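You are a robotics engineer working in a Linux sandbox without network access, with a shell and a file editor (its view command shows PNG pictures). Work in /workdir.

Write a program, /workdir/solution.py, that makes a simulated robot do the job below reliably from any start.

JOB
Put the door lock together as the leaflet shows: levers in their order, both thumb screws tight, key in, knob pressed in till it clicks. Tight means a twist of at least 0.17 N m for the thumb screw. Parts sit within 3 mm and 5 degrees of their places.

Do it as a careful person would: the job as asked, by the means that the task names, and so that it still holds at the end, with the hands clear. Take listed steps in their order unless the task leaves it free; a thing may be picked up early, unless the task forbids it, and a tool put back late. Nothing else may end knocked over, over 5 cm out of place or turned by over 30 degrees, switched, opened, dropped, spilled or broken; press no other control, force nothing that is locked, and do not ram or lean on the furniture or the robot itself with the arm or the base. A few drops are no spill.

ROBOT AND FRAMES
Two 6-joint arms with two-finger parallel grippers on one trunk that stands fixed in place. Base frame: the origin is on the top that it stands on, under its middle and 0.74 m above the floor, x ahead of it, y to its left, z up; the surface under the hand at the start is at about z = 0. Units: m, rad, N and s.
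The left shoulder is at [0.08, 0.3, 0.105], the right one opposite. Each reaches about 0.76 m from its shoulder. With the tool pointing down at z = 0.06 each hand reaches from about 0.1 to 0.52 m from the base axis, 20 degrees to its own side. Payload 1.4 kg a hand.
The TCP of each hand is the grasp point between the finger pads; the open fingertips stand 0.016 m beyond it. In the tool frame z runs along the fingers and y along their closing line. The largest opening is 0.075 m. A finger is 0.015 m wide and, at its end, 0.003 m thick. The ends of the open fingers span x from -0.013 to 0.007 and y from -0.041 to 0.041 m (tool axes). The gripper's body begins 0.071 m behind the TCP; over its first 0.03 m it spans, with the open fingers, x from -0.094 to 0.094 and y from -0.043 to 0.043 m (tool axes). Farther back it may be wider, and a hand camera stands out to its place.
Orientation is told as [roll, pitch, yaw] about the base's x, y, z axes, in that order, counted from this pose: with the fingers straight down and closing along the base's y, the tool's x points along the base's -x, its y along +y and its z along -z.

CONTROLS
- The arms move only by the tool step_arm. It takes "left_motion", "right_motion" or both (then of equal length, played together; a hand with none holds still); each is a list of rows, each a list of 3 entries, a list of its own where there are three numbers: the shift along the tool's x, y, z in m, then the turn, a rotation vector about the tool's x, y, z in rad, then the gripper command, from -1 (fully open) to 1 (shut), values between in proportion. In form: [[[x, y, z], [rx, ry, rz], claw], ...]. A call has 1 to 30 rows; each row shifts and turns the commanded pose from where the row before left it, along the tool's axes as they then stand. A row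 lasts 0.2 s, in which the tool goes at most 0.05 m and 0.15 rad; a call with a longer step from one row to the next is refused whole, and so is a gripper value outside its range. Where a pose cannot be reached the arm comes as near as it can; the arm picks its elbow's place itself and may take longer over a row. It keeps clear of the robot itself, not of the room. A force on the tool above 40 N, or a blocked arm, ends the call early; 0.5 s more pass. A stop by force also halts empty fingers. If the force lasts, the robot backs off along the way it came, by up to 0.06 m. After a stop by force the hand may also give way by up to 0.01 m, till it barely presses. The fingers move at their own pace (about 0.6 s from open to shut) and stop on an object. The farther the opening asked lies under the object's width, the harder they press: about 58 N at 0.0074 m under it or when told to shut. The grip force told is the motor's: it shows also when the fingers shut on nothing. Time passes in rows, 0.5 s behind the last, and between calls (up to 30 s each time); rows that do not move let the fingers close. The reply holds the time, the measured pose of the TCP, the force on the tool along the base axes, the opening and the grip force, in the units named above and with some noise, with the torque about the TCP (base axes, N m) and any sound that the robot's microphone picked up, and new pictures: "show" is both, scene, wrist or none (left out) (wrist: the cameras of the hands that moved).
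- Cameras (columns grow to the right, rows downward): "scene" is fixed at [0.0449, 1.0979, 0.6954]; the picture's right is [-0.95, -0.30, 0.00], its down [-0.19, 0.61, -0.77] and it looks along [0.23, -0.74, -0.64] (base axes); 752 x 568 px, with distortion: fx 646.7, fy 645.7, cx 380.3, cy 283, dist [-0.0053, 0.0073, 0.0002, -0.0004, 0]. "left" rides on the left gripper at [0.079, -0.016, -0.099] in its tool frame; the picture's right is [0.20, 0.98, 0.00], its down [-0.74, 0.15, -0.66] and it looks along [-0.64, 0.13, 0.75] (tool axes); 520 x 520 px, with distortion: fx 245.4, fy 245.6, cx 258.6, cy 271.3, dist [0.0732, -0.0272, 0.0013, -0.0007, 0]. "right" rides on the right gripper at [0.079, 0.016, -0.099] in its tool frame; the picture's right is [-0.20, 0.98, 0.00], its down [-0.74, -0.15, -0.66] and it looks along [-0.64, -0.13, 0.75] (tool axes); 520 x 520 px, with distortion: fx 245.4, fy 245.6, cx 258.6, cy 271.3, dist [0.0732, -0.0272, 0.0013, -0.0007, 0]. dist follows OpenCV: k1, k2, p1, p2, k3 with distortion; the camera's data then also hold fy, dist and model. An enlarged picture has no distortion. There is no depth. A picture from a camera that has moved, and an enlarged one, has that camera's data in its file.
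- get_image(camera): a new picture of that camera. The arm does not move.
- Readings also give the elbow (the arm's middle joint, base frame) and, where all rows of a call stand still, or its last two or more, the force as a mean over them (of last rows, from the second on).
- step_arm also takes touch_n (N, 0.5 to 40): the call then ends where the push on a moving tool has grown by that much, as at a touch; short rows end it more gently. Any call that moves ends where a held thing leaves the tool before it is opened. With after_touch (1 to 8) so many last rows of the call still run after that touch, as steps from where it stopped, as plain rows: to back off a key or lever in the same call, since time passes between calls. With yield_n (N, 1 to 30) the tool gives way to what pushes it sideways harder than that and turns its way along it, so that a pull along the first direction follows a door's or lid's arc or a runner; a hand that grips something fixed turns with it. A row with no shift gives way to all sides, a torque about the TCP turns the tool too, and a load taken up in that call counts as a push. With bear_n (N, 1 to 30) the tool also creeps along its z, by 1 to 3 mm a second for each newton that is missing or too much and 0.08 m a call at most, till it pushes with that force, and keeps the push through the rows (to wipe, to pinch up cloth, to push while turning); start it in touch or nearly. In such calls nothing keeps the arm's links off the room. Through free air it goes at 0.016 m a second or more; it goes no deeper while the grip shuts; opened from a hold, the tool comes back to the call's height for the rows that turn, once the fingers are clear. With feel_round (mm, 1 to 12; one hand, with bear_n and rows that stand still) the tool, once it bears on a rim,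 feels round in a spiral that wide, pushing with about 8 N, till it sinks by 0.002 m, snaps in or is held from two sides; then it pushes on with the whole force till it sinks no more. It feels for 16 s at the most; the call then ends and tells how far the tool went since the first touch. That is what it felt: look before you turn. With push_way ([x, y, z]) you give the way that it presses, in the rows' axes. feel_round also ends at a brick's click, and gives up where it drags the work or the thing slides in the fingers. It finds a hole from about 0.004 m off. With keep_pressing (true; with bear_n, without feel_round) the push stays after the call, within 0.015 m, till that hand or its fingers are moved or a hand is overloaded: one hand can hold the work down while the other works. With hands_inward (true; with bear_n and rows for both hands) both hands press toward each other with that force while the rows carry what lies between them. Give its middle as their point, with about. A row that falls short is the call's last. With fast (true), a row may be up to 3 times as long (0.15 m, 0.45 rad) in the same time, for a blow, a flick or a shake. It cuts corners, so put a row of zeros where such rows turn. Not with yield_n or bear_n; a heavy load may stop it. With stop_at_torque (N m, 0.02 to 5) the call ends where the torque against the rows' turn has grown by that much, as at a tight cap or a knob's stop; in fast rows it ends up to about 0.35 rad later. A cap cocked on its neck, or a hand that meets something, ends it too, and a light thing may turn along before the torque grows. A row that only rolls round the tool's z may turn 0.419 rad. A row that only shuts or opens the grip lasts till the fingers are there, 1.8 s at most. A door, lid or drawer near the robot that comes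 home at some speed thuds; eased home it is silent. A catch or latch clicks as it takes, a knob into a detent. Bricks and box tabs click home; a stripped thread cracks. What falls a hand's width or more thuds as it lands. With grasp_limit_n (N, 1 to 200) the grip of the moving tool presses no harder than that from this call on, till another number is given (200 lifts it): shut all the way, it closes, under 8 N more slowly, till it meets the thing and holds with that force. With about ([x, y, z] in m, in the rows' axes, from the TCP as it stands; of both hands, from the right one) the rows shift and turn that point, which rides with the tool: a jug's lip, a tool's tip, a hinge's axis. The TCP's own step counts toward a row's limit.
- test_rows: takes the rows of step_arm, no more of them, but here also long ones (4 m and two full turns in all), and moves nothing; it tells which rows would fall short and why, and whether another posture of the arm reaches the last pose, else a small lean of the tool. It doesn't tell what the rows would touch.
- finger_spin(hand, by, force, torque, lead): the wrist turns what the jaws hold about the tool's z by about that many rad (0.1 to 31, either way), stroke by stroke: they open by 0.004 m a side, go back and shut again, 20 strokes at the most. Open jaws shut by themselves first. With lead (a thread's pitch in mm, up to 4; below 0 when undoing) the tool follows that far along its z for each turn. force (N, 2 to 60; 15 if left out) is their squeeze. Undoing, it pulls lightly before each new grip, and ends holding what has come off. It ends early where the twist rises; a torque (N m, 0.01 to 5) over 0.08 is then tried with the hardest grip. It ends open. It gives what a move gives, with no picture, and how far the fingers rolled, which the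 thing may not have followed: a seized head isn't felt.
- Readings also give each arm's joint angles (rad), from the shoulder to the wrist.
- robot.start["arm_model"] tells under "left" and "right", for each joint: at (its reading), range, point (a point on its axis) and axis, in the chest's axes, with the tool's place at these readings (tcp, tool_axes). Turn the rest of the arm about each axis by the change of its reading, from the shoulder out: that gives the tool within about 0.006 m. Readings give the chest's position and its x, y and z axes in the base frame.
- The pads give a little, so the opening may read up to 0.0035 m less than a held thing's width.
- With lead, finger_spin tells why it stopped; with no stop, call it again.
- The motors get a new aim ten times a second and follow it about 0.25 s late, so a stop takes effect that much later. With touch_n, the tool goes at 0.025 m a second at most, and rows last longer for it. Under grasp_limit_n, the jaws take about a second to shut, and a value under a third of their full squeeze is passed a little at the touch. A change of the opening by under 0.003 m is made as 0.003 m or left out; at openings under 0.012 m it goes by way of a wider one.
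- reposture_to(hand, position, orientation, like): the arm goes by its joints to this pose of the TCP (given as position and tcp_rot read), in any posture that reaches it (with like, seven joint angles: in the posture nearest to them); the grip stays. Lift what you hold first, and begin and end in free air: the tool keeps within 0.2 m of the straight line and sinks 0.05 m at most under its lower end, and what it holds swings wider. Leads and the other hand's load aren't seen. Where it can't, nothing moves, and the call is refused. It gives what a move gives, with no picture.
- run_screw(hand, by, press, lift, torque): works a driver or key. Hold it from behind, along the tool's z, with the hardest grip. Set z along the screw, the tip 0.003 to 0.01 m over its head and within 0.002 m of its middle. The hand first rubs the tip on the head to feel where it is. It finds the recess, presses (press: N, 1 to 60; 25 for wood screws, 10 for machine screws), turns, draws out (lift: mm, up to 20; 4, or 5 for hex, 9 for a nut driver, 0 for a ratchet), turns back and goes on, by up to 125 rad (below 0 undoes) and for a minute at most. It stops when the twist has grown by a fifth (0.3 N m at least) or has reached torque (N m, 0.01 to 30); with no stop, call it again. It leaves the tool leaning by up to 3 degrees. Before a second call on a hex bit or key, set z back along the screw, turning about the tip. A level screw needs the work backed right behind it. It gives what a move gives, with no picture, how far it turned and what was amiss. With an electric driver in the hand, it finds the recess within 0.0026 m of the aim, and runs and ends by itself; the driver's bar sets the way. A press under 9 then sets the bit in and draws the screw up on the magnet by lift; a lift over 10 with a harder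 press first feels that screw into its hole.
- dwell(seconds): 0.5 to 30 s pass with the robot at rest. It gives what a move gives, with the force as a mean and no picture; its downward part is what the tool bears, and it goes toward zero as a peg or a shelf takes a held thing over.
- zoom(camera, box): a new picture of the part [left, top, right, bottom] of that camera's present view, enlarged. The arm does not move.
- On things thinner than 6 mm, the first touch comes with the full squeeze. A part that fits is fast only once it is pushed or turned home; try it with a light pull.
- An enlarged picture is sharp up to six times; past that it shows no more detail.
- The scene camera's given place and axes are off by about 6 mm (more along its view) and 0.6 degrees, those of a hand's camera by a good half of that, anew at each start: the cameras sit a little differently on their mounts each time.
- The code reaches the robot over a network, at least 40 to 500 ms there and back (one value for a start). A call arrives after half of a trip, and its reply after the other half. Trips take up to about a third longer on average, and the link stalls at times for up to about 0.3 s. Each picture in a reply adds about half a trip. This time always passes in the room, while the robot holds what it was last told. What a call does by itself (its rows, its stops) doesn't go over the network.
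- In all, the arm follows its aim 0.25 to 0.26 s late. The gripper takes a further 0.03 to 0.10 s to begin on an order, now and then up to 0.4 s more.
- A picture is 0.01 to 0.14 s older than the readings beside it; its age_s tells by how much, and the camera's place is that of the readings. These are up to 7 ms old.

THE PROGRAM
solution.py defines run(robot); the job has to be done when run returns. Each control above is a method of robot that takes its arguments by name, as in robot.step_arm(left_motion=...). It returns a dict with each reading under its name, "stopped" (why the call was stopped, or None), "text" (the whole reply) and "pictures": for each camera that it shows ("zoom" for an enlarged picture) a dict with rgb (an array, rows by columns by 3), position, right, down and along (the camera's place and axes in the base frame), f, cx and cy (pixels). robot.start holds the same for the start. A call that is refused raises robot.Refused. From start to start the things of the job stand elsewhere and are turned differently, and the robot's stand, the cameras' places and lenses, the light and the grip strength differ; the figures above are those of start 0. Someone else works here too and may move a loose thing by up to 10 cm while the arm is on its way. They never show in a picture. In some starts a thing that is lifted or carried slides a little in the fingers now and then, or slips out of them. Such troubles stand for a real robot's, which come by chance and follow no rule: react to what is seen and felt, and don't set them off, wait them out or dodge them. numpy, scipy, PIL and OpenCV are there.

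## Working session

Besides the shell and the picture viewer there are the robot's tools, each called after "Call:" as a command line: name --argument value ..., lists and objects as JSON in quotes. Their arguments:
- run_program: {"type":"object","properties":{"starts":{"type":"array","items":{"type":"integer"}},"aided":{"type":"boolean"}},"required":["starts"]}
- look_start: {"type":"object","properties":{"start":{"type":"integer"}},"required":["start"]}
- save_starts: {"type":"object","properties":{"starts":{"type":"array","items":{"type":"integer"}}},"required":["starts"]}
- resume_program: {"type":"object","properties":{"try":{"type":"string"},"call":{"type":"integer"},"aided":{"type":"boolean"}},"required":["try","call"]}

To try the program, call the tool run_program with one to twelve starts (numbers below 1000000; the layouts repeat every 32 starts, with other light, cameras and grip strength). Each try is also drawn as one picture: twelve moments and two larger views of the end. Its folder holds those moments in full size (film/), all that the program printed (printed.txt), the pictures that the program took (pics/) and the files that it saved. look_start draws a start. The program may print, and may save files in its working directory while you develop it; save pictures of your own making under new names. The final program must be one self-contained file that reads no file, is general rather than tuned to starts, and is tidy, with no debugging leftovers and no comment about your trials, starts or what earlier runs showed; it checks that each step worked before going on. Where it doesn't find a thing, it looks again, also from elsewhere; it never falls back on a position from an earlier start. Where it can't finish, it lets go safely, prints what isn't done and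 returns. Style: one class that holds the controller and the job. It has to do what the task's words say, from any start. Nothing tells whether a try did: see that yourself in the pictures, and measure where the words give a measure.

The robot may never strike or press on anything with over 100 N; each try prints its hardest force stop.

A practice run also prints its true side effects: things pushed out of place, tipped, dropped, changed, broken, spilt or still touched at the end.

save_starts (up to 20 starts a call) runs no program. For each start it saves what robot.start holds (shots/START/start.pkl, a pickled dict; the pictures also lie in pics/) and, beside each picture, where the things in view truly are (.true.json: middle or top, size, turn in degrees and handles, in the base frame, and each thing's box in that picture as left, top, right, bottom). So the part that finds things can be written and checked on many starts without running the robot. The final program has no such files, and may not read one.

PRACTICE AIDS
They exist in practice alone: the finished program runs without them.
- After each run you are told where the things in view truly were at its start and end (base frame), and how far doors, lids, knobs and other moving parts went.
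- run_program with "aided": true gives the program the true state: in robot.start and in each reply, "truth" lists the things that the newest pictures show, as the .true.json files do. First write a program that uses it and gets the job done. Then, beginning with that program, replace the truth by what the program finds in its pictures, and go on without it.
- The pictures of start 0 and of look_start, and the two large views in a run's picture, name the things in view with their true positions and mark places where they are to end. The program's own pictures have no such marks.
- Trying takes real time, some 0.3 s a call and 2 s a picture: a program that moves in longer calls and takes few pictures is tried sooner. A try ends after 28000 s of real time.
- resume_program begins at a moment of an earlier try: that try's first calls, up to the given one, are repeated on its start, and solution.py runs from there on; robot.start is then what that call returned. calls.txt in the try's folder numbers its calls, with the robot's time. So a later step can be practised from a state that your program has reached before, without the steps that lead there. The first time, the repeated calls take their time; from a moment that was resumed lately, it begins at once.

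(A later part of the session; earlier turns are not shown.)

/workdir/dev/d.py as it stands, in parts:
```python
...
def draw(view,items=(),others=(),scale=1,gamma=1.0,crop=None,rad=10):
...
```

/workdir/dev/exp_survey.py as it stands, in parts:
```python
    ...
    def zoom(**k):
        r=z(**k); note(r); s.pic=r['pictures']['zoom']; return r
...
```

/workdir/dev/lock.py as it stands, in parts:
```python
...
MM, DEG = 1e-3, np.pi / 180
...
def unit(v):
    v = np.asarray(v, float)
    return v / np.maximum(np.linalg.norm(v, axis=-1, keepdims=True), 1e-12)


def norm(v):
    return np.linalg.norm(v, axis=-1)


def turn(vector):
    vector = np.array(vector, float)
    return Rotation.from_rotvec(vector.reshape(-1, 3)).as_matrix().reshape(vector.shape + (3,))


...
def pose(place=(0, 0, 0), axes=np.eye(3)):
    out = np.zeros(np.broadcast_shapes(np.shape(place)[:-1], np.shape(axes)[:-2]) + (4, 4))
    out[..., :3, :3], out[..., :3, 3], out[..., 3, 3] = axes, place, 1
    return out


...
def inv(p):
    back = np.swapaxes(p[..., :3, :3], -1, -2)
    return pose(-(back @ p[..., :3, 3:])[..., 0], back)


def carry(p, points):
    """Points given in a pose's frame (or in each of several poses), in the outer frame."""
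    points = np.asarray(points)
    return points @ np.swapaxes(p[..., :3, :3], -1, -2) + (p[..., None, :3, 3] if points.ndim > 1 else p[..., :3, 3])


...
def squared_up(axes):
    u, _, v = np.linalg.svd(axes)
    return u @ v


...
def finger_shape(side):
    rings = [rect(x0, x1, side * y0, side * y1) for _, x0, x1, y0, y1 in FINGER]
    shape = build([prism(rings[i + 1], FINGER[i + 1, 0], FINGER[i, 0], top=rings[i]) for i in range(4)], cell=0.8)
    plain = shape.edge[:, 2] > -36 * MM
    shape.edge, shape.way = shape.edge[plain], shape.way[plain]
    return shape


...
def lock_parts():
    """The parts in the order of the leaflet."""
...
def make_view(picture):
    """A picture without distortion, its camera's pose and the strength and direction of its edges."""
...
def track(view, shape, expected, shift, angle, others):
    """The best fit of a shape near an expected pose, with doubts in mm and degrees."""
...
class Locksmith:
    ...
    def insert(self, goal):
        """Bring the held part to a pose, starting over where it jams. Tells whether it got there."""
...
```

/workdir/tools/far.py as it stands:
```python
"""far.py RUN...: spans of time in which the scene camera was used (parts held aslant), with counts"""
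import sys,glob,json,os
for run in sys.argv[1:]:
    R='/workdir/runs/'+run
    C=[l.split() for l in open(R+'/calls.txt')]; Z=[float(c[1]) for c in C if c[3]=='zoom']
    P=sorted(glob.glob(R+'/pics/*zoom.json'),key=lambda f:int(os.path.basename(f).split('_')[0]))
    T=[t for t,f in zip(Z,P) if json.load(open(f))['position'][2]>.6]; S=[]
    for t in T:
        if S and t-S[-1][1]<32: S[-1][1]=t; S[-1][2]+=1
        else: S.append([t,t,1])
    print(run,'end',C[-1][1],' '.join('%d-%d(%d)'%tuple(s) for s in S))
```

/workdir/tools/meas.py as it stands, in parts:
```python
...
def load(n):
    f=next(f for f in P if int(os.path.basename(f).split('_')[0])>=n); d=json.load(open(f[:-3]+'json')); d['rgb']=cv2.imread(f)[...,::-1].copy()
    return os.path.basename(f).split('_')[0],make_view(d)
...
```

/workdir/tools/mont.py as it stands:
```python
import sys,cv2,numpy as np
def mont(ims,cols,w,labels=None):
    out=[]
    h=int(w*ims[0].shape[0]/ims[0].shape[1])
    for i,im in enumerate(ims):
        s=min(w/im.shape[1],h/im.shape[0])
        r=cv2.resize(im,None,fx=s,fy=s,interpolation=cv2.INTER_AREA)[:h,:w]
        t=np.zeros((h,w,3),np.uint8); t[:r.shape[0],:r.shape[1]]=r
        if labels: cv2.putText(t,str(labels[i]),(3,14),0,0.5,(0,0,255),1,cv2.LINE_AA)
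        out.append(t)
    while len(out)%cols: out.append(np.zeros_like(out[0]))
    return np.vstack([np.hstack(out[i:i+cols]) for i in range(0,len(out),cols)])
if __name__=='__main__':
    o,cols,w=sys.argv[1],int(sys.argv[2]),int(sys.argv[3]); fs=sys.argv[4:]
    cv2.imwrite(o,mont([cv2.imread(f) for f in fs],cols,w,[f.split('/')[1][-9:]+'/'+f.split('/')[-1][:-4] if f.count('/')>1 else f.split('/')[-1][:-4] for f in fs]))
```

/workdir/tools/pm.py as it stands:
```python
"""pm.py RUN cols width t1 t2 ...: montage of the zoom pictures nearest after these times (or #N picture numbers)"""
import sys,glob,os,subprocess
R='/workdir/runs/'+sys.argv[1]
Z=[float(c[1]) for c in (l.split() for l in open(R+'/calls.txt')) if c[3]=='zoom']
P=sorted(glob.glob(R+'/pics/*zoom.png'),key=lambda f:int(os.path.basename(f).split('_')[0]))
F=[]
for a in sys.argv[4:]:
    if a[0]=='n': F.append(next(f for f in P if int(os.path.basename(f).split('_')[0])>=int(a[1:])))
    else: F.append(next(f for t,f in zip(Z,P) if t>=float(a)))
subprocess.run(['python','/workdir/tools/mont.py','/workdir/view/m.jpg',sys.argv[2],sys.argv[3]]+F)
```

Call:
run_program --starts '[179,181,191,209,222,225]'

```text
start 179: the program ran to its end; ended at 3094 s after 1518 calls; force stops 0; side effects: none; picture: runs/050_start179/film.png
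truly, at the start (base frame, m): latch bolt middle [0.486, 0.481, 0.022], turned -108.0 degrees; spindle follower middle [0.524, 0.247, 0.026], turned -178.0 degrees; coil spring middle [0.229, 0.543, 0.018], turned 32.0 degrees; dead bolt middle [0.201, 0.452, 0.018], turned 113.0 degrees; brass lock lever middle [0.36, 0.064, 0.023], turned -90.0 degrees; blued lock lever middle [0.305, 0.064, 0.023], turned -90.0 degrees; lock cover middle [0.475, 0.035, 0.03], turned -90.0 degrees; door key middle [0.255, 0.198, 0.05], turned -90.0 degrees; thumb screw middle [0.473, 0.303, 0.025], turned 41.0 degrees; door knob middle [0.428, 0.626, 0.027], turned -112.0 degrees; lock case middle [0.38, 0.25, 0.026], turned -90.0 degrees; lock parts board middle [0.38, 0.25, 0.026], turned -90.0 degrees; door lock leaflet middle [0.662, 0.513, 0.133], turned -89.0 degrees; striped cloth middle [0.676, -0.116, 0.026], its own corners [[0.608, -0.107, 0.001], [0.671, -0.235, 0.001], [0.654, -0.209, 0.057], [0.703, 0.046, 0.001]], 18% lying open
truly, at the end (base frame, m): latch bolt middle [0.406, 0.225, 0.029], turned -90.0 degrees; spindle follower middle [0.406, 0.274, 0.03], turned -91.0 degrees; dead bolt middle [0.358, 0.223, 0.029], turned -90.0 degrees; lock cover middle [0.38, 0.25, 0.045], turned -90.0 degrees; door key middle [0.338, 0.256, 0.053], turned -91.0 degrees; thumb screw middle [0.378, 0.308, 0.043], turned 15.0 degrees; thumb screw middle [0.382, 0.198, 0.043], turned 120.0 degrees; door knob middle [0.299, 0.524, 0.027], turned 31.0 degrees; lock case middle [0.38, 0.25, 0.026], turned -90.0 degrees; lock parts board middle [0.38, 0.25, 0.026], turned -90.0 degrees; door lock leaflet middle [0.662, 0.513, 0.133], turned -89.0 degrees; striped cloth middle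 [0.676, -0.116, 0.026], its own corners [[0.608, -0.107, 0.001], [0.671, -0.235, 0.001], [0.654, -0.209, 0.057], [0.703, 0.046, 0.001]], 18% lying open
Stopped: the knob would not go into its place. Not done: put in the knob, press the knob in, check the key.

start 181: the program ran to its end; ended at 2387 s after 1248 calls; force stops 0; side effects: none; picture: runs/050_start181/film.png
truly, at the start (base frame, m): latch bolt middle [0.424, 0.46, 0.022], turned 72.0 degrees; spindle follower middle [0.281, 0.368, 0.026], turned 95.0 degrees; coil spring middle [0.211, 0.52, 0.018], turned 104.0 degrees; dead bolt middle [0.282, 0.62, 0.022], turned 82.0 degrees; brass lock lever middle [0.31, 0.064, 0.023], turned -90.0 degrees; copper lock lever middle [0.2, 0.064, 0.023], turned -90.0 degrees; blued lock lever middle [0.255, 0.064, 0.023], turned -90.0 degrees; lock cover middle [0.425, 0.035, 0.03], turned -90.0 degrees; door key middle [0.205, 0.198, 0.05], turned -90.0 degrees; thumb screw middle [0.416, 0.222, 0.025], turned 61.0 degrees; thumb screw middle [0.138, 0.321, 0.013], turned 176.0 degrees; door knob middle [0.392, 0.644, 0.024], turned 8.0 degrees; lock case middle [0.33, 0.25, 0.026], turned -90.0 degrees; lock parts board middle [0.33, 0.25, 0.026], turned -90.0 degrees; striped cloth middle [0.626, -0.116, 0.026], its own corners [[0.558, -0.107, 0.001], [0.621, -0.235, 0.001], [0.604, -0.209, 0.057], [0.653, 0.046, 0.001]], 18% lying open; door lock leaflet middle [0.603, 0.592, 0.133], turned -90.0 degrees
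truly, at the end (base frame, m): latch bolt middle [0.357, 0.226, 0.029], turned -90.0 degrees; spindle follower middle [0.356, 0.275, 0.03], turned -90.0 degrees; dead bolt middle [0.309, 0.223, 0.029], turned -90.0 degrees; lock cover middle [0.33, 0.25, 0.045], turned -90.0 degrees; door key middle [0.289, 0.256, 0.053], turned -90.0 degrees; thumb screw middle [0.332, 0.198, 0.043], turned -169.0 degrees; thumb screw middle [0.328, 0.308, 0.043], turned -8.0 degrees; door knob middle [0.356, 0.27, 0.059], turned -90.0 degrees; lock case middle [0.33, 0.25, 0.026], turned -90.0 degrees; lock parts board middle [0.33, 0.25, 0.026], turned -90.0 degrees; striped cloth middle [0.626, -0.116, 0.026], its own corners [[0.558, -0.107, 0.001], [0.621, -0.235, 0.001], [0.604, -0.209, 0.057], [0.653, 0.046, 0.001]], 18% lying open; door lock leaflet middle [0.603, 0.592, 0.133], turned -90.0 degrees
The lock is put together.

start 191: the program ran to its end; ended at 1955 s after 1002 calls; force stops 0; side effects: none; picture: runs/050_start191/film.png
truly, at the start (base frame, m): latch bolt middle [0.435, 0.495, 0.022], turned -90.0 degrees; spindle follower middle [0.449, 0.268, 0.026], turned -36.0 degrees; coil spring middle [0.463, 0.39, 0.018], turned -133.0 degrees; dead bolt middle [0.199, 0.538, 0.022], turned -12.0 degrees; brass lock lever middle [0.31, 0.064, 0.023], turned -90.0 degrees; copper lock lever middle [0.2, 0.064, 0.023], turned -90.0 degrees; blued lock lever middle [0.255, 0.064, 0.023], turned -90.0 degrees; lock cover middle [0.425, 0.035, 0.03], turned -90.0 degrees; thumb screw middle [0.131, 0.452, 0.013], turned 153.0 degrees; thumb screw middle [0.458, 0.168, 0.025], turned 39.0 degrees; door knob middle [0.332, 0.623,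 0.027], turned -124.0 degrees; lock case middle [0.33, 0.25, 0.026], turned -90.0 degrees; lock parts board middle [0.33, 0.25, 0.026], turned -90.0 degrees; striped cloth middle [0.626, -0.116, 0.026], its own corners [[0.558, -0.107, 0.001], [0.621, -0.235, 0.001], [0.604, -0.209, 0.057], [0.653, 0.046, 0.001]], 18% lying open; door lock leaflet middle [0.606, 0.564, 0.133], turned -89.0 degrees
truly, at the end (base frame, m): latch bolt middle [0.356, 0.226, 0.029], turned -89.0 degrees; spindle follower middle [0.356, 0.275, 0.03], turned -90.0 degrees; dead bolt middle [0.309, 0.224, 0.029], turned -90.0 degrees; brass lock lever middle [0.308, 0.265, 0.025], turned -90.0 degrees; lock cover middle [0.33, 0.25, 0.045], turned -90.0 degrees; door key middle [0.289, 0.258, 0.053], turned -90.0 degrees; thumb screw middle [0.332, 0.198, 0.043], turned 10.0 degrees; thumb screw middle [0.328, 0.308, 0.043], turned -153.0 degrees; door knob middle [0.356, 0.271, 0.059], turned -180.0 degrees; lock case middle [0.33, 0.25, 0.026], turned -90.0 degrees; lock parts board middle [0.33, 0.25, 0.026], turned -90.0 degrees; striped cloth middle [0.626, -0.116, 0.026], its own corners [[0.558, -0.107, 0.001], [0.621, -0.235, 0.001], [0.604, -0.209, 0.057], [0.653, 0.046, 0.001]], 18% lying open; door lock leaflet middle [0.606, 0.564, 0.133], turned -89.0 degrees
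The lock is put together.

start 209: the program ran to its end; ended at 2196 s after 1071 calls; force stops 0; side effects: none; picture: runs/050_start209/film.png
truly, at the start (base frame, m): latch bolt middle [0.435, 0.495, 0.022], turned -90.0 degrees; spindle follower middle [0.415, 0.332, 0.026], turned -98.0 degrees; coil spring middle [0.31, 0.362, 0.018], turned 23.0 degrees; dead bolt middle [0.283, 0.45, 0.022], turned -91.0 degrees; brass lock lever middle [0.31, 0.064, 0.023], turned -90.0 degrees; copper lock lever middle [0.2, 0.064, 0.023], turned -90.0 degrees; blued lock lever middle [0.255, 0.064, 0.023], turned -90.0 degrees; lock cover middle [0.425, 0.035, 0.03], turned -90.0 degrees; door key middle [0.205, 0.198, 0.05], turned -90.0 degrees; thumb screw middle [0.206, 0.245, 0.025], turned 124.0 degrees; thumb screw middle [0.506, 0.306, 0.009], turned 54.0 degrees; door knob middle [0.281, 0.651, 0.024], turned -4.0 degrees; lock case middle [0.33, 0.25, 0.026], turned -90.0 degrees; lock parts board middle [0.33, 0.25, 0.026], turned -90.0 degrees; striped cloth middle [0.626, -0.116, 0.026], its own corners [[0.558, -0.107, 0.001], [0.621, -0.235, 0.001], [0.604, -0.209, 0.057], [0.653, 0.046, 0.001]], 18% lying open; door lock leaflet middle [0.614, 0.55, 0.133], turned -91.0 degrees
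truly, at the end (base frame, m): latch bolt middle [0.356, 0.226, 0.029], turned -90.0 degrees; spindle follower middle [0.356, 0.274, 0.03], turned -91.0 degrees; coil spring middle [0.355, 0.308, 0.025], turned -92.0 degrees; dead bolt middle [0.308, 0.224, 0.029], turned -90.0 degrees; brass lock lever middle [0.307, 0.265, 0.025], turned -90.0 degrees; lock cover middle [0.33, 0.25, 0.045], turned -90.0 degrees; door key middle [0.289, 0.258, 0.053], turned -89.0 degrees; thumb screw middle [0.332, 0.198, 0.043], turned 104.0 degrees; thumb screw middle [0.328, 0.308, 0.043], turned 108.0 degrees; door knob middle [0.356, 0.271, 0.059], turned -1.0 degrees; lock case middle [0.33, 0.25, 0.026], turned -90.0 degrees; lock parts board middle [0.33, 0.25, 0.026], turned -90.0 degrees; striped cloth middle [0.626, -0.116, 0.026], its own corners [[0.558, -0.107, 0.001], [0.621, -0.235, 0.001], [0.604, -0.209, 0.057], [0.653, 0.046, 0.001]], 18% lying open; door lock leaflet middle [0.614, 0.55, 0.133], turned -91.0 degrees
The lock is put together.

start 222: the program ran to its end; ended at 1894 s after 1031 calls; force stops 0; side effects: none; picture: runs/050_start222/film.png
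truly, at the start (base frame, m): latch bolt middle [0.408, 0.466, 0.022], turned 129.0 degrees; spindle follower middle [0.353, 0.69, 0.014], turned -131.0 degrees; coil spring middle [0.449, 0.273, 0.018], turned 110.0 degrees; dead bolt middle [0.305, 0.442, 0.022], turned 95.0 degrees; brass lock lever middle [0.31, 0.064, 0.023], turned -90.0 degrees; copper lock lever middle [0.2, 0.064, 0.023], turned -90.0 degrees; blued lock lever middle [0.255, 0.064, 0.023], turned -90.0 degrees; lock cover middle [0.425, 0.035, 0.03], turned -90.0 degrees; door key middle [0.205, 0.198, 0.05], turned -90.0 degrees; thumb screw middle [0.137, 0.476, 0.011], turned 94.0 degrees; thumb screw middle [0.151, 0.365, 0.013], turned -36.0 degrees; door knob middle [0.319, 0.572, 0.027], turned -56.0 degrees; lock case middle [0.33, 0.25, 0.026], turned -90.0 degrees; lock parts board middle [0.33, 0.25, 0.026], turned -90.0 degrees; striped cloth middle [0.626, -0.116, 0.026], its own corners [[0.558, -0.107, 0.001], [0.621, -0.235, 0.001], [0.604, -0.209, 0.057], [0.653, 0.046, 0.001]], 18% lying open; door lock leaflet middle [0.616, 0.545, 0.133], turned -90.0 degrees
truly, at the end (base frame, m): latch bolt middle [0.355, 0.226, 0.029], turned -90.0 degrees; coil spring middle [0.356, 0.308, 0.025], turned -92.0 degrees; dead bolt middle [0.308, 0.224, 0.029], turned -91.0 degrees; lock cover middle [0.33, 0.25, 0.045], turned -90.0 degrees; door key middle [0.289, 0.258, 0.053], turned -90.0 degrees; thumb screw middle [0.328, 0.308, 0.043], turned 141.0 degrees; thumb screw middle [0.332, 0.198, 0.044], turned -31.0 degrees; door knob middle [0.356, 0.27, 0.059], turned -88.0 degrees; lock case middle [0.33, 0.25, 0.026], turned -90.0 degrees; lock parts board middle [0.33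, 0.25, 0.026], turned -90.0 degrees; striped cloth middle [0.626, -0.116, 0.026], its own corners [[0.558, -0.107, 0.001], [0.621, -0.235, 0.001], [0.604, -0.209, 0.057], [0.653, 0.046, 0.001]], 18% lying open; door lock leaflet middle [0.616, 0.545, 0.133], turned -90.0 degrees
The lock is put together.

start 225: the program ran to its end; ended at 2739 s after 1425 calls; force stops 0; side effects: none; picture: runs/050_start225/film.png
truly, at the start (base frame, m): latch bolt middle [0.205, 0.369, 0.018], turned -96.0 degrees; spindle follower middle [0.334, 0.375, 0.026], turned -168.0 degrees; coil spring middle [0.371, 0.543, 0.018], turned -99.0 degrees; dead bolt middle [0.511, 0.492, 0.022], turned 76.0 degrees; brass lock lever middle [0.36, 0.064, 0.023], turned -90.0 degrees; copper lock lever middle [0.25, 0.064, 0.023], turned -90.0 degrees; blued lock lever middle [0.305, 0.064, 0.023], turned -90.0 degrees; lock cover middle [0.475, 0.035, 0.03], turned -90.0 degrees; door key middle [0.255, 0.198, 0.05], turned -90.0 degrees; thumb screw middle [0.511, 0.389, 0.025], turned -157.0 degrees; thumb screw middle [0.451, 0.394, 0.025], turned 104.0 degrees; door knob middle [0.357, 0.66, 0.02], turned -62.0 degrees; striped cloth middle [0.676, -0.116, 0.026], its own corners [[0.608, -0.107, 0.001], [0.671, -0.235, 0.001], [0.654, -0.209, 0.057], [0.703, 0.046, 0.001]], 18% lying open; lock case middle [0.38, 0.25, 0.026], turned -90.0 degrees; lock parts board middle [0.38, 0.25, 0.026], turned -90.0 degrees
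truly, at the end (base frame, m): latch bolt middle [0.407, 0.228, 0.029], turned -90.0 degrees; spindle follower middle [0.407, 0.274, 0.03], turned -89.0 degrees; dead bolt middle [0.359, 0.223, 0.029], turned -90.0 degrees; brass lock lever middle [0.36, 0.264, 0.025], turned -89.0 degrees; copper lock lever middle [0.36, 0.264, 0.03], turned -89.0 degrees; lock cover middle [0.381, 0.25, 0.045], turned -90.0 degrees; door key middle [0.34, 0.257, 0.053], turned -90.0 degrees; thumb screw middle [0.379, 0.308, 0.043], turned 157.0 degrees; thumb screw middle [0.383, 0.198, 0.043], turned 63.0 degrees; door knob middle [0.407, 0.27, 0.059], turned -178.0 degrees; striped cloth middle [0.676, -0.116, 0.026], its own corners [[0.608, -0.107, 0.001], [0.671, -0.235, 0.001], [0.654, -0.209, 0.057], [0.703, 0.046, 0.001]], 18% lying open; lock case middle [0.381, 0.25, 0.026], turned -90.0 degrees; lock parts board middle [0.381, 0.25, 0.026], turned -90.0 degrees
The lock is put together.
```

```bash
cd /workdir; python tools/far.py $(cd runs; ls -d 050*); grep -v "s step_arm$\|s zoom$" runs/050_start179/calls.txt | tail -12 | tr '\n' ';'; echo; python - <<'EOF'
import glob,json,os,numpy as np
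M=np.array([[0.20,0.98,0],[-0.74,0.15,-0.66],[-0.64,0.13,0.75]])
R='/workdir/runs/050_start179'
C=[l.split() for l in open(R+'/calls.txt')]; Z=[float(c[1]) for c in C if c[3]=='zoom']
P=sorted(glob.glob(R+'/pics/*zoom.json'),key=lambda f:int(os.path.basename(f).split('_')[0])); o=[]; last=None
for t,f in zip(Z,P):
    d=json.load(open(f))
    if 1750<t and d['position'][2]<.6:
        T=np.array([d['right'],d['down'],d['along']]).T@M; tcp=np.array(d['position'])-T@(.079,-.016,-.099)
        if last is None or np.linalg.norm(tcp-last)>.02:
            o.append('%d #%s %.0f°h%.0f (%.0f %.0f %.0f)'%(t,os.path.basename(f)[:-10],np.degrees(np.arccos(-T[2,2])),np.degrees(np.arctan2(T[1,2],T[0,2])),*tcp*1e3)); last=tcp
print(' | '.join(o))
EOF
```

```text
050_start179 end 3093.7 
050_start181 end 2387.4 1073-1119(15) 2044-2077(8) 2270-2325(17)
050_start191 end 1955.0 1853-1878(8)
050_start209 end 2195.5 2113-2136(7)
050_start222 end 1894.0 1029-1053(10) 1785-1831(14)
050_start225 end 2738.7 2510-2553(13)
828 1788.5 s reposture_to;1059 2209.1 s reposture_to;1278 2628.7 s reposture_to;1400 2858.8 s reposture_to;
1790 #885 6°h-110 (254 203 126) | 1796 #890 6°h-113 (253 200 93) | 1812 #899 3°h174 (337 256 128) | 1827 #914 4°h-49 (331 257 107) | 1844 #926 4°h-121 (337 254 83) | 1850 #932 4°h-124 (338 253 110) | 1856 #934 26°h48 (338 224 141) | 1869 #937 23°h88 (430 649 90) | 1873 #940 20°h15 (358 610 207) | 1876 #942 32°h32 (342 755 142) | 1879 #945 24°h88 (398 706 138) | 1891 #949 39°h94 (422 732 81) | 1904 #955 39°h93 (422 731 49) | 1908 #957 25°h31 (341 718 204) | 1912 #959 25°h59 (370 736 160) | 1916 #962 42°h2 (314 760 117) | 1928 #965 37°h90 (422 728 69) | 1941 #971 38°h90 (421 729 42) | 1945 #973 25°h31 (340 717 204) | 1949 #975 25°h58 (369 735 157) | 1952 #978 42°h1 (315 759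 113) | 1958 #981 41°h-19 (303 647 106) | 1963 #984 37°h-7 (118 612 123) | 1968 #987 18°h65 (225 547 159) | 1973 #990 29°h16 (392 663 204) | 1977 #992 37°h39 (391 749 185) | 1980 #994 27°h34 (279 806 155) | 1983 #996 27°h13 (254 661 197) | 1987 #998 32°h32 (328 726 140) | 1990 #1001 54°h1 (299 759 91) | 1996 #1005 42°h-10 (298 651 110) | 2000 #1008 21°h16 (340 598 143) | 2005 #1011 32°h62 (353 721 139) | 2009 #1014 54°h1 (299 762 91) | 2016 #1017 41°h-9 (110 624 115) | 2020 #1020 14°h122 (224 548 157) | 2026 #1023 26°h-92 (243 127 203) | 2029 #1025 26°h-65 (435 112 199) | 2033 #1027 14°h-2 (429 241 215) | 2038 #1029 3°h-92 (260 249 162) | 2045 #1031 13°h95 (237 392 148) | 2048 #1033 19°h45 (426 392 202) | 2060 #1036 30°h1 (378 659 200) | 2063 #1038 15°h64 (220 611 219) | 2069 #1040 40°h-40 (168 447 109) | 2073 #1043 17°h34 (216 326 153) | 2079 #1046 23°h59 (334 397 136) | 2084 #1049 36°h-41 (310 458 113) | 2087 #1052 37°h-39 (291 439 116) | 2092 #1055 16°h63 (367 402 150) | 2098 #1059 13°h94 (328 379 154) | 2107 #1064 23°h-35 (395 75 134) | 2111 #1067 43°h-91 (468 120 106) | 2117 #1070 33°h-90 (244 283 132) | 2121 #1073 16°h-1 (223 234 153) | 2127 #1076 17°h91 (223 332 148) | 2138 #1082 23°h-3 (510 267 136) | 2146 #1086 41°h130 (209 665 109) | 2159 #1090 40°h89 (419 735 91) | 2173 #1096 39°h89 (425 730 48) | 2177 #1098 25°h31 (341 717 204) | 2181 #1100 25°h58 (369 729 156) | 2185 #1103 42°h1 (314 757 115) | 2190 #1106 41°h-20 (301 646 107) | 2195 #1109 38°h-7 (207 699 126) | 2201 #1113 28°h14 (393 663 196) | 2204 #1115 38°h40 (390 750 193) | 2207 #1117 27°h35 (280 804 158) | 2211 #1121 28°h15 (254 661 200) | 2216 #1123 32°h32 (327 732 139) | 2220 #1126 54°h1 (298 758 92) | 2226 #1129 42°h-9 (109 627 111) | 2234 #1134 42°h20 (313 764 125) | 2237 #1137 25°h87 (395 711 149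) | 2245 #1140 29°h-108 (271 131 194) | 2249 #1142 26°h-65 (436 113 201) | 2252 #1144 14°h-2 (431 245 216) | 2257 #1146 3°h-102 (258 250 160) | 2264 #1148 13°h93 (239 393 149) | 2267 #1150 20°h45 (428 393 204) | 2278 #1153 30°h0 (379 657 199) | 2282 #1155 15°h63 (220 612 218) | 2287 #1157 40°h-40 (150 442 109) | 2291 #1160 17°h33 (212 326 153) | 2298 #1163 23°h60 (332 399 134) | 2302 #1166 36°h-41 (309 459 112) | 2306 #1169 37°h-39 (291 441 116) | 2311 #1172 16°h63 (364 404 150) | 2316 #1175 13°h91 (310 364 154) | 2323 #1178 14°h-61 (322 386 154) | 2328 #1182 24°h-2 (509 273 140) | 2333 #1186 19°h-69 (401 41 154) | 2338 #1189 40°h30 (374 -32 106) | 2348 #1192 39°h41 (358 17 106) | 2352 #1195 17°h-74 (433 103 147) | 2369 #1199 48°h90 (425 730 83) | 2382 #1205 48°h91 (422 731 47) | 2386 #1207 25°h32 (340 717 204) | 2390 #1209 26°h58 (371 735 158) | 2394 #1212 42°h1 (315 757 114) | 2399 #1215 41°h-20 (291 645 107) | 2404 #1218 38°h-9 (209 696 123) | 2410 #1222 28°h14 (391 664 198) | 2413 #1224 38°h40 (388 751 195) | 2416 #1226 26°h34 (277 805 154) | 2419 #1228 28°h14 (251 664 197) | 2423 #1230 41°h-18 (300 646 112) | 2428 #1233 42°h19 (302 741 113) | 2431 #1236 25°h86 (397 708 152) | 2437 #1239 31°h33 (478 700 135) | 2442 #1243 33°h34 (337 779 147) | 2445 #1246 24°h88 (398 706 137) | 2453 #1250 30°h-105 (270 132 196) | 2457 #1252 26°h-63 (434 112 205) | 2460 #1254 14°h-3 (429 243 214) | 2465 #1256 3°h-91 (257 249 160) | 2471 #1258 13°h93 (240 392 148) | 2475 #1260 20°h44 (426 393 204) | 2486 #1263 30°h1 (381 658 199) | 2489 #1265 15°h63 (219 613 217) | 2495 #1267 40°h-40 (170 447 110) | 2499 #1270 17°h35 (219 328 151) | 2505 #1273 23°h59 (333 396 135) | 2510 #1276 37°h-41 (312 457 112) | 2513 #1279 37°h-39 (291 440 116) | 2519 #1282 16°h64 (365 405 151) | 2526 #1285 13°h93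 (327 383 154) | 2532 #1289 24°h-35 (397 74 141) | 2536 #1292 43°h-91 (470 124 108) | 2542 #1295 26°h-65 (307 423 141) | 2548 #1299 31°h-58 (395 414 133) | 2552 #1302 13°h90 (386 332 149) | 2558 #1305 16°h1 (409 109 155) | 2563 #1308 38°h-100 (462 186 117) | 2579 #1311 40°h79 (423 730 88) | 2589 #1317 40°h80 (422 730 51) | 2593 #1319 25°h31 (341 717 202) | 2596 #1321 25°h59 (370 736 159) | 2600 #1324 42°h1 (314 757 113) | 2605 #1327 41°h-19 (301 645 109) | 2611 #1330 37°h-7 (121 610 122) | 2616 #1333 17°h66 (221 546 156) | 2620 #1336 29°h17 (391 665 206) | 2624 #1338 37°h39 (389 749 186) | 2627 #1340 28°h35 (279 809 161) | 2630 #1343 28°h15 (253 664 199) | 2634 #1345 32°h32 (331 746 142) | 2638 #1348 54°h1 (298 757 91) | 2644 #1351 42°h-11 (298 649 110) | 2648 #1354 15°h31 (354 594 148) | 2652 #1357 32°h62 (355 740 141) | 2656 #1360 54°h1 (299 760 91) | 2662 #1363 38°h8 (464 720 129) | 2668 #1367 17°h97 (83 771 155) | 2670 #1369 20°h95 (87 774 175) | 2676 #1371 30°h-103 (270 130 200) | 2679 #1373 27°h-63 (439 111 202) | 2683 #1375 14°h-3 (432 244 214) | 2688 #1377 3°h-75 (259 249 161) | 2694 #1379 14°h93 (239 392 148) | 2698 #1381 20°h44 (427 394 203) | 2709 #1384 30°h1 (378 658 199) | 2712 #1386 15°h63 (220 614 218) | 2718 #1388 40°h-40 (169 449 110) | 2722 #1392 17°h34 (214 327 154) | 2728 #1395 23°h59 (333 397 134) | 2733 #1398 37°h-40 (311 458 113) | 2739 #1401 37°h-39 (291 440 118) | 2744 #1404 17°h63 (360 399 151) | 2750 #1407 13°h92 (328 385 153) | 2754 #1411 14°h92 (302 359 154) | 2761 #1414 14°h-64 (317 384 151) | 2767 #1417 18°h-71 (400 42 152) | 2771 #1420 40°h30 (373 -33 103) | 2779 #1423 41°h81 (384 242 102) | 2785 #1427 40°h60 (508 210 104) | 2789 #1430 17°h-39 (532 362 145) | 2805 #1434 38°h88 (423 737 88) | 2819 #1440 37°h92 (420 729 41) | 2823 #1442 25°h31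 (342 718 202) | 2827 #1444 27°h59 (351 736 167) | 2830 #1447 42°h2 (281 761 117) | 2835 #1450 42°h-19 (298 646 111) | 2841 #1453 37°h-7 (122 619 124) | 2846 #1456 18°h65 (229 549 160) | 2851 #1459 29°h16 (390 666 204) | 2854 #1461 38°h40 (389 752 191) | 2857 #1463 26°h33 (277 806 155) | 2860 #1466 28°h15 (253 664 200) | 2864 #1469 40°h-18 (294 646 114) | 2869 #1472 42°h18 (266 732 109) | 2872 #1475 26°h86 (363 712 158) | 2878 #1478 32°h33 (477 701 140) | 2883 #1482 14°h120 (235 644 154) | 2888 #1487 15°h119 (207 587 160) | 2893 #1490 36°h-8 (138 579 121) | 2900 #1493 32°h-90 (243 138 205) | 2904 #1495 27°h-63 (436 113 203) | 2907 #1497 14°h-3 (429 240 215) | 2912 #1499 3°h-71 (260 249 161) | 2918 #1501 13°h93 (240 392 149) | 2922 #1503 20°h44 (428 393 205) | 2933 #1506 30°h2 (378 658 202) | 2937 #1508 15°h64 (221 612 219) | 2942 #1510 40°h-39 (167 446 109) | 2946 #1513 17°h31 (217 329 152) | 2952 #1516 23°h27 (326 424 137) | 2957 #1519 36°h-39 (310 460 117) | 2965 #1522 43°h-89 (219 322 104) | 2972 #1525 32°h-29 (320 449 131) | 2976 #1528 17°h64 (363 398 146) | 2982 #1531 13°h93 (328 378 153) | 2988 #1535 16°h86 (258 302 149) | 2994 #1538 14°h-61 (236 326 153) | 3000 #1541 23°h-2 (510 272 137) | 3006 #1545 17°h20 (396 308 149) | 3012 #1548 16°h51 (298 344 148) | 3018 #1552 13°h90 (326 329 153) | 3029 #1555 32°h54 (389 742 88) | 3039 #1560 31°h54 (385 735 52) | 3072 #1574 30°h103 (319 494 78)
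```

```bash
cd /workdir && python tools/pm.py 050_start179 5 310 n937 n940 n942 n943 n945 n946 n949 n950 n953 n955 n957 n965 n966 n971 n1096 n1205 n1317 n1440 n1556 n1560
```

```text
(no output)
```

View /workdir/view/m.jpg

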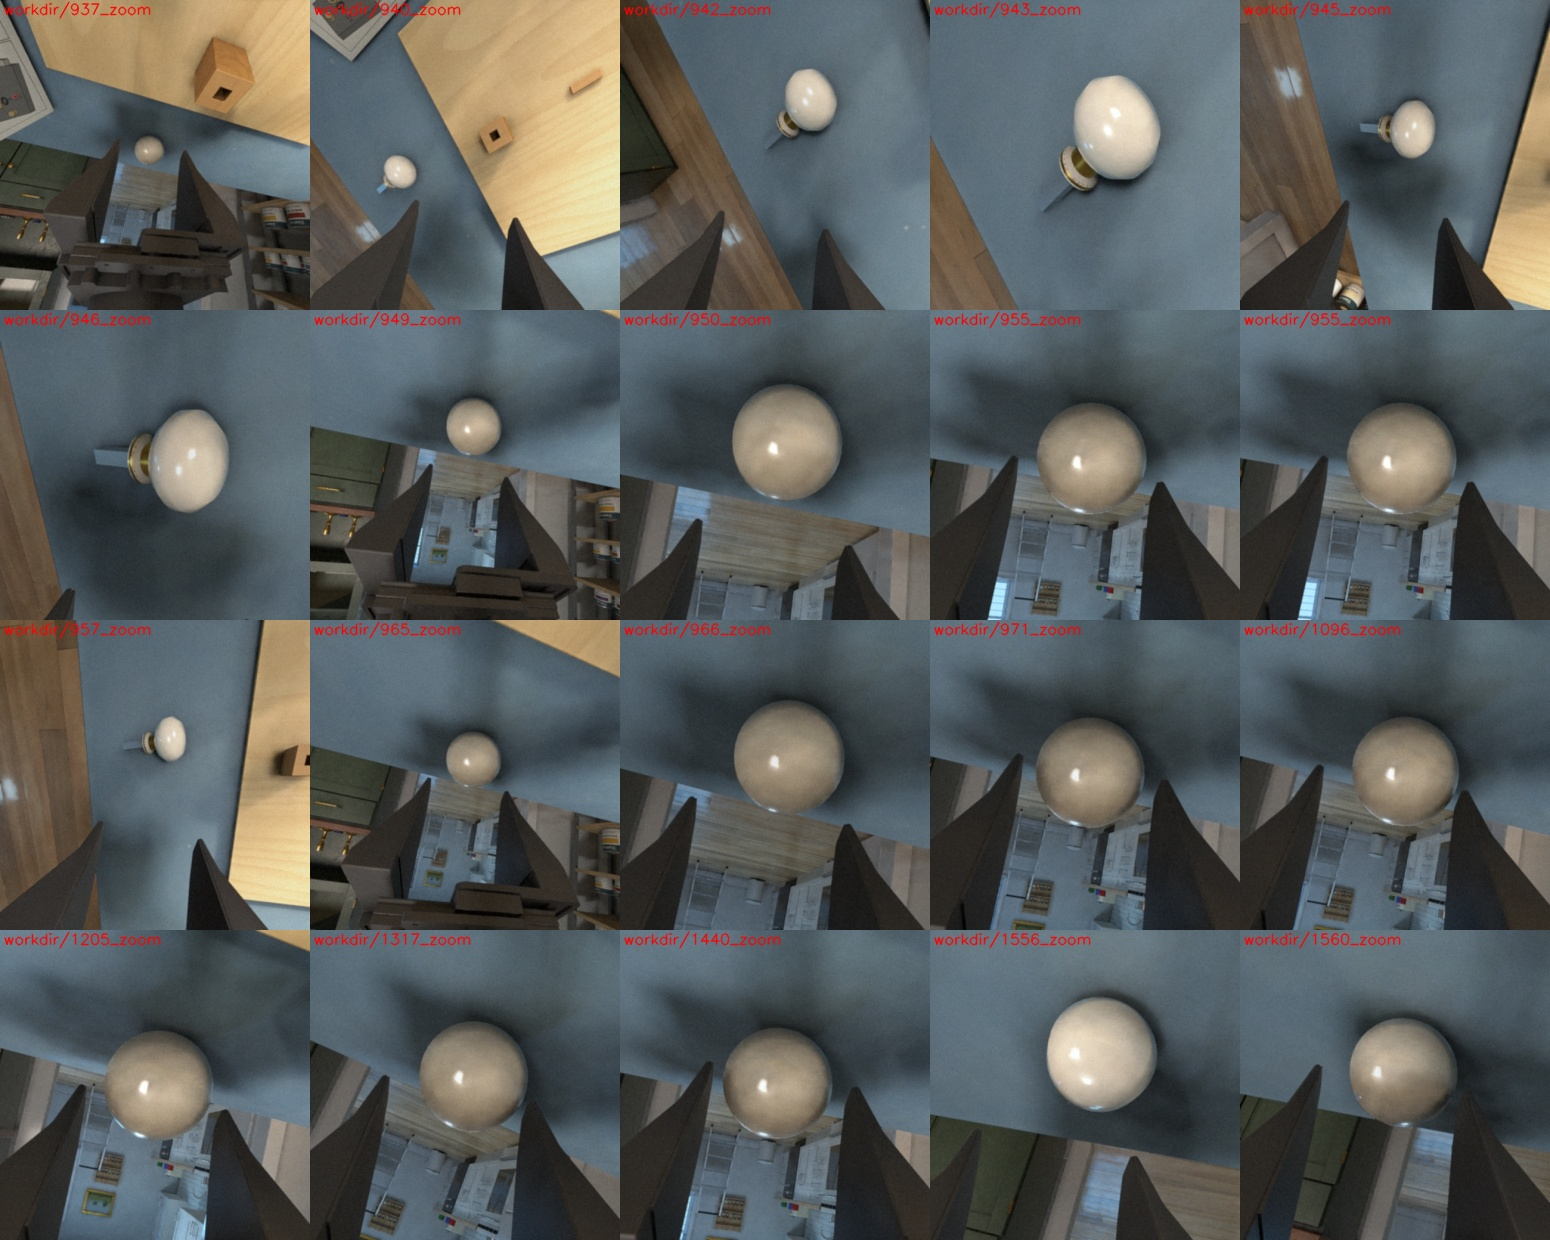

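```bash
cd /workdir && grep -n "^def refine" -A48 src/p3*.py | cut -d- -f2- | cut -c1-135; grep -n "^def track" -A10 src/p3*.py | cut -d- -f2-; grep -n "^def knob_solids" -A8 src/p2*.py | cut -d- -f2-; grep -n "^def draw" -A6 dev/d.py; awk '$2>1886 && $2<1946' runs/050_start179/calls.txt | tr '\n' ';'
```

```text
101:def refine(view, shape, place, prior, others=(), widths=(4, 2, 1, 0.7), expected=None, most=None):
    """Fit a shape's pose to the view's edges. `prior` is the information matrix of the expected pose."""
    expected = place if expected is None else expected
    pivot = carry(expected, shape.middle)
    for width in widths:
        points, normals = outline(shape, place, view.pose[:3, 3], others, most)
        keep = in_picture(view, project(view, points)[0])
        if keep.sum() < 12:
            return NS(pose=place, score=0.0, count=0, share=0.0, info=prior, points=points)
        points, normals = points[keep], normals[keep]
        gain, offsets, weights = edge_peaks(view, points, normals, int(3 * width) + 4)
        rows = np.c_[normals, np.cross(points - pivot, normals)] * gain[:, None]
        step, pull = np.zeros(6), twist_to(place, expected, pivot)
        for _ in range(8):
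            miss = offsets - (rows @ step)[:, None]
            like = weights * np.exp(-0.5 * (miss / width) ** 2)
            trust = like / (like.sum(1, keepdims=True) + 0.15) / (2 * width) ** 2
            info = (rows.T * trust.sum(1)) @ rows + prior
            step += np.linalg.solve(info, rows.T @ (trust * miss).sum(1) + prior @ (pull - step))
        place = nudged(place, step, pivot)
    score = (weights * np.exp(-0.5 * (miss / view.blur) ** 2)).max(1)
    return NS(pose=place, score=float(score.mean()), count=len(score), share=keep.mean(), info=info, points=points)


def edge_maps(view, shrink):
    """Blurred maps of the edges in each of 12 directions, at a coarser scale."""
    if shrink not in view.maps:
        maps = []
        for a in np.arange(12, dtype=np.float32) * np.float32(np.pi / 12):
            sure = edge_strength(view.tensor, np.cos(a), np.sin(a))[0]
            sure = cv2.dilate(cv2.blur(sure, (3, 3)), np.ones((shrink | 1,) * 2))[::shrink, ::shrink]
            maps.append(cv2.GaussianBlur(sure, (0, 0), 0.7))
        view.maps[shrink] = np.array(maps) - 0.5 * np.mean(maps, 0)
    return view.maps[shrink]


def slide(view, shape, places, reach, others=(), shrink=3, level=False):
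    """Shift each pose across the picture (or along the table) to where its edges fit; gives (score, pose), best first."""
    eye, out = view.pose[:3, 3], []
    r = int(np.ceil(reach * view.f / max(project(view, carry(places[0], shape.middle))[1], 0.05) / shrink))
    padded = np.pad(edge_maps(view, shrink), ((0, 0), (2 * r, 2 * r), (2 * r, 2 * r)))
    windows = np.lib.stride_tricks.sliding_window_view(padded, (2 * r + 1, 2 * r + 1), (1, 2))
    for place in places:
        points, normals = outline(shape, place, eye, others, 500)
        cells = np.round(project(view, points)[0] / shrink).astype(int) + r
        keep = ((cells >= 0) & (cells < windows.shape[2:0:-1])).all(1)
        flat = normals[keep] @ view.pose[:3, :2]
        bins = np.round(np.arctan2(flat[:, 1], flat[:, 0]) / np.pi * 12).astype(int) % 12
        total = windows[bins, cells[keep, 1], cells[keep, 0]].sum(0) / (len(points) + 10)
161:def track(view, shape, expected, shift, angle, others):
    """The best fit of a shape near an expected pose, with doubts in mm and degrees."""
    middle, prior = carry(expected, shape.middle), spread(shift, angle)
    ray = unit(middle - view.pose[:3, 3])
    steps = (0, -1, 1, -2, 2)[:1 + 2 * min(int(np.max(angle) * DEG * shape.size / 0.004), 2)]
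    depths = (0, -1, 1)[:1 + 2 * (np.max(shift) > 3)]
    guesses = [nudged(expected, np.r_[ray * d * np.max(shift) * MM, ray * a * np.max(angle) * DEG], middle)
               for a in steps for d in depths]
    starts = [expected] + [place for _, place in slide(view, shape, guesses, 2.5 * np.max(shift) * MM, others)[:3]]
    fits = [refine(view, shape, place, prior, others, (5, 3, 1.5), expected, 600) for place in starts]
    return refine(view, shape, max(fits, key=lambda fit: fit.score).pose, prior, others, (1.5, 1, 0.7), expected)
78:def knob_solids():
    ball = [(23 * np.cos(a), 67 + 17.7 * np.sin(a)) for a in np.linspace(-65, 85, 16) * DEG]
    return [prism(rect(-2.8, 2.8, -2.8, 2.8), 0, 2, top=rect(-4, 4, -4, 4)), prism(rect(-4, 4, -4, 4), 2, 36),
            lathe([(12, 36), (12, 38), (8.4, 41), (8.4, 50.9)] + ball)]


def leaning_keys():
    """Poses of the key in the keyhole with its tip on the case's floor, beside the recess."""
    axes = np.array([tipped(roll, pitch) for roll in range(-10, 11, 5) for pitch in range(-35, 26, 5)])
5:def draw(view,items=(),others=(),scale=1,gamma=1.0,crop=None,rad=10):
6-    im=(255*(view.rgb[...,::-1]/255.)**gamma).astype(np.uint8)
7-    im=cv2.resize(im,None,fx=scale,fy=scale,interpolation=cv2.INTER_CUBIC); allp=[]
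8-    items=list(items)
9-    for k,(sh,p) in enumerate(items):
10-        pts,_=outline(sh,p,view.pose[:3,3],list(others)+[it for j,it in enumerate(items) if j!=k and not it[0].members])
11-        if not len(pts): continue
891 1891.3 s step_arm;892 1891.4 s zoom;893 1891.8 s zoom;894 1894.5 s step_arm;895 1897.8 s step_arm;896 1901.0 s step_arm;897 1904.2 s step_arm;898 1904.4 s zoom;899 1908.6 s step_arm;900 1908.8 s zoom;901 1912.3 s step_arm;902 1912.4 s zoom;903 1912.9 s zoom;904 1915.9 s step_arm;905 1916.0 s zoom;906 1916.5 s zoom;907 1928.4 s step_arm;908 1928.5 s zoom;909 1928.9 s zoom;910 1931.1 s step_arm;911 1934.3 s step_arm;912 1937.7 s step_arm;913 1940.9 s step_arm;914 1941.0 s zoom;915 1945.1 s step_arm;916 1945.2 s zoom;
```

```bash
cd /workdir && cat > tools/t_ball.py <<'EOF'
import sys,json,glob,os; sys.path.insert(0,'/workdir/dev')
from lock import *
from d import draw
np.set_printoptions(precision=1,suppress=True,linewidth=250)
R='/workdir/runs/050_start179/pics/'; K=lock_parts()['knob']; fingers=[finger_shape(s) for s in (1,-1)]
M=np.array([[0.20,0.98,0],[-0.74,0.15,-0.66],[-0.64,0.13,0.75]]); mount=pose((.079,-.016,-.099),squared_up(M.T))
def load(n):
    f=R+'%d_zoom.png'%n; d=json.load(open(f[:-3]+'json')); d['rgb']=cv2.imread(f)[...,::-1].copy(); return make_view(d)
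ims=[]
for a,b in ((950,955),(966,971),(1091,1096),(1556,1560)):
    v=load(a); g=cv2.GaussianBlur(v.rgb[...,0].astype(float)-v.rgb[...,2],(0,0),9); h=g.shape[0]; m=g[:int(h*.62)]>.5*g[:int(h*.62)].max()
    L=ndimage.label(m)[0]; y,x=ndimage.center_of_mass(L==L[h*42//100,h*54//100]); r=np.sqrt((L==L[h*42//100,h*54//100]).sum()/np.pi)
    ray=unit(v.pose[:3,:3]@np.r_[(np.array([x,y])-v.centre)/v.f,1]); c=v.pose[:3,3]+ray*(v.pose[2,3]-.022)/-ray[2]
    best=None
    for head in (85,95,105):
        Rm=turn(Z*head*DEG)@turn(-Y*73*DEG); p=pose(c-Rm@(0,0,.067),Rm)
        f=track(v,K.shape,p,(8,8,8),(2,2,3),[]); best=f if best is None or f.score>best.score else best
    w=load(b); T=w.pose@inv(mount); hand=[(f,T@pose(s*.03*Y)) for f,s in zip(fingers,(1,-1))]
    f2=track(w,K.shape,best.pose,(3,3,1.5),(2,2,3),hand); f3=track(w,K.shape,best.pose,(5,5,5),(2,2,3),hand)
    print(a,'%.2f n%d'%(best.score,best.count),carry(best.pose,.067*Z)*1e3,b,'%.2f n%d'%(f2.score,f2.count),(carry(f2.pose,.067*Z)-carry(best.pose,.067*Z))*1e3,'loose %.2f'%f3.score,(carry(f3.pose,.067*Z)-carry(best.pose,.067*Z))*1e3)
    ims+=[cv2.resize(draw(u,[(K.shape,p)],[],scale=1,gamma=.7),(380,380)) for u,p in ((v,best.pose),(w,f2.pose))]
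cv2.imwrite('/workdir/view/m.jpg',np.vstack([np.hstack(ims[i:i+4]) for i in range(0,8,4)]))
EOF
python tools/t_ball.py
```

```text
950 0.67 n12 [423.  739.7  29.8] 955 0.00 n0 [0. 0. 0.] loose 0.00 [0. 0. 0.]
966 0.49 n12 [422.  747.2  27. ] 971 0.00 n0 [0. 0. 0.] loose 0.00 [0. 0. 0.]
1091 0.61 n18 [423.7 738.9  30.4] 1096 0.49 n12 [-1.6  0.7 -0.3] loose 0.48 [-1.6  0.7 -0.3]
1556 0.45 n45 [388.5 747.2  30.9] 1560 0.56 n12 [ 0.8 -1.5 -0. ] loose 0.51 [ 0.7 -1.7  0.1]
```

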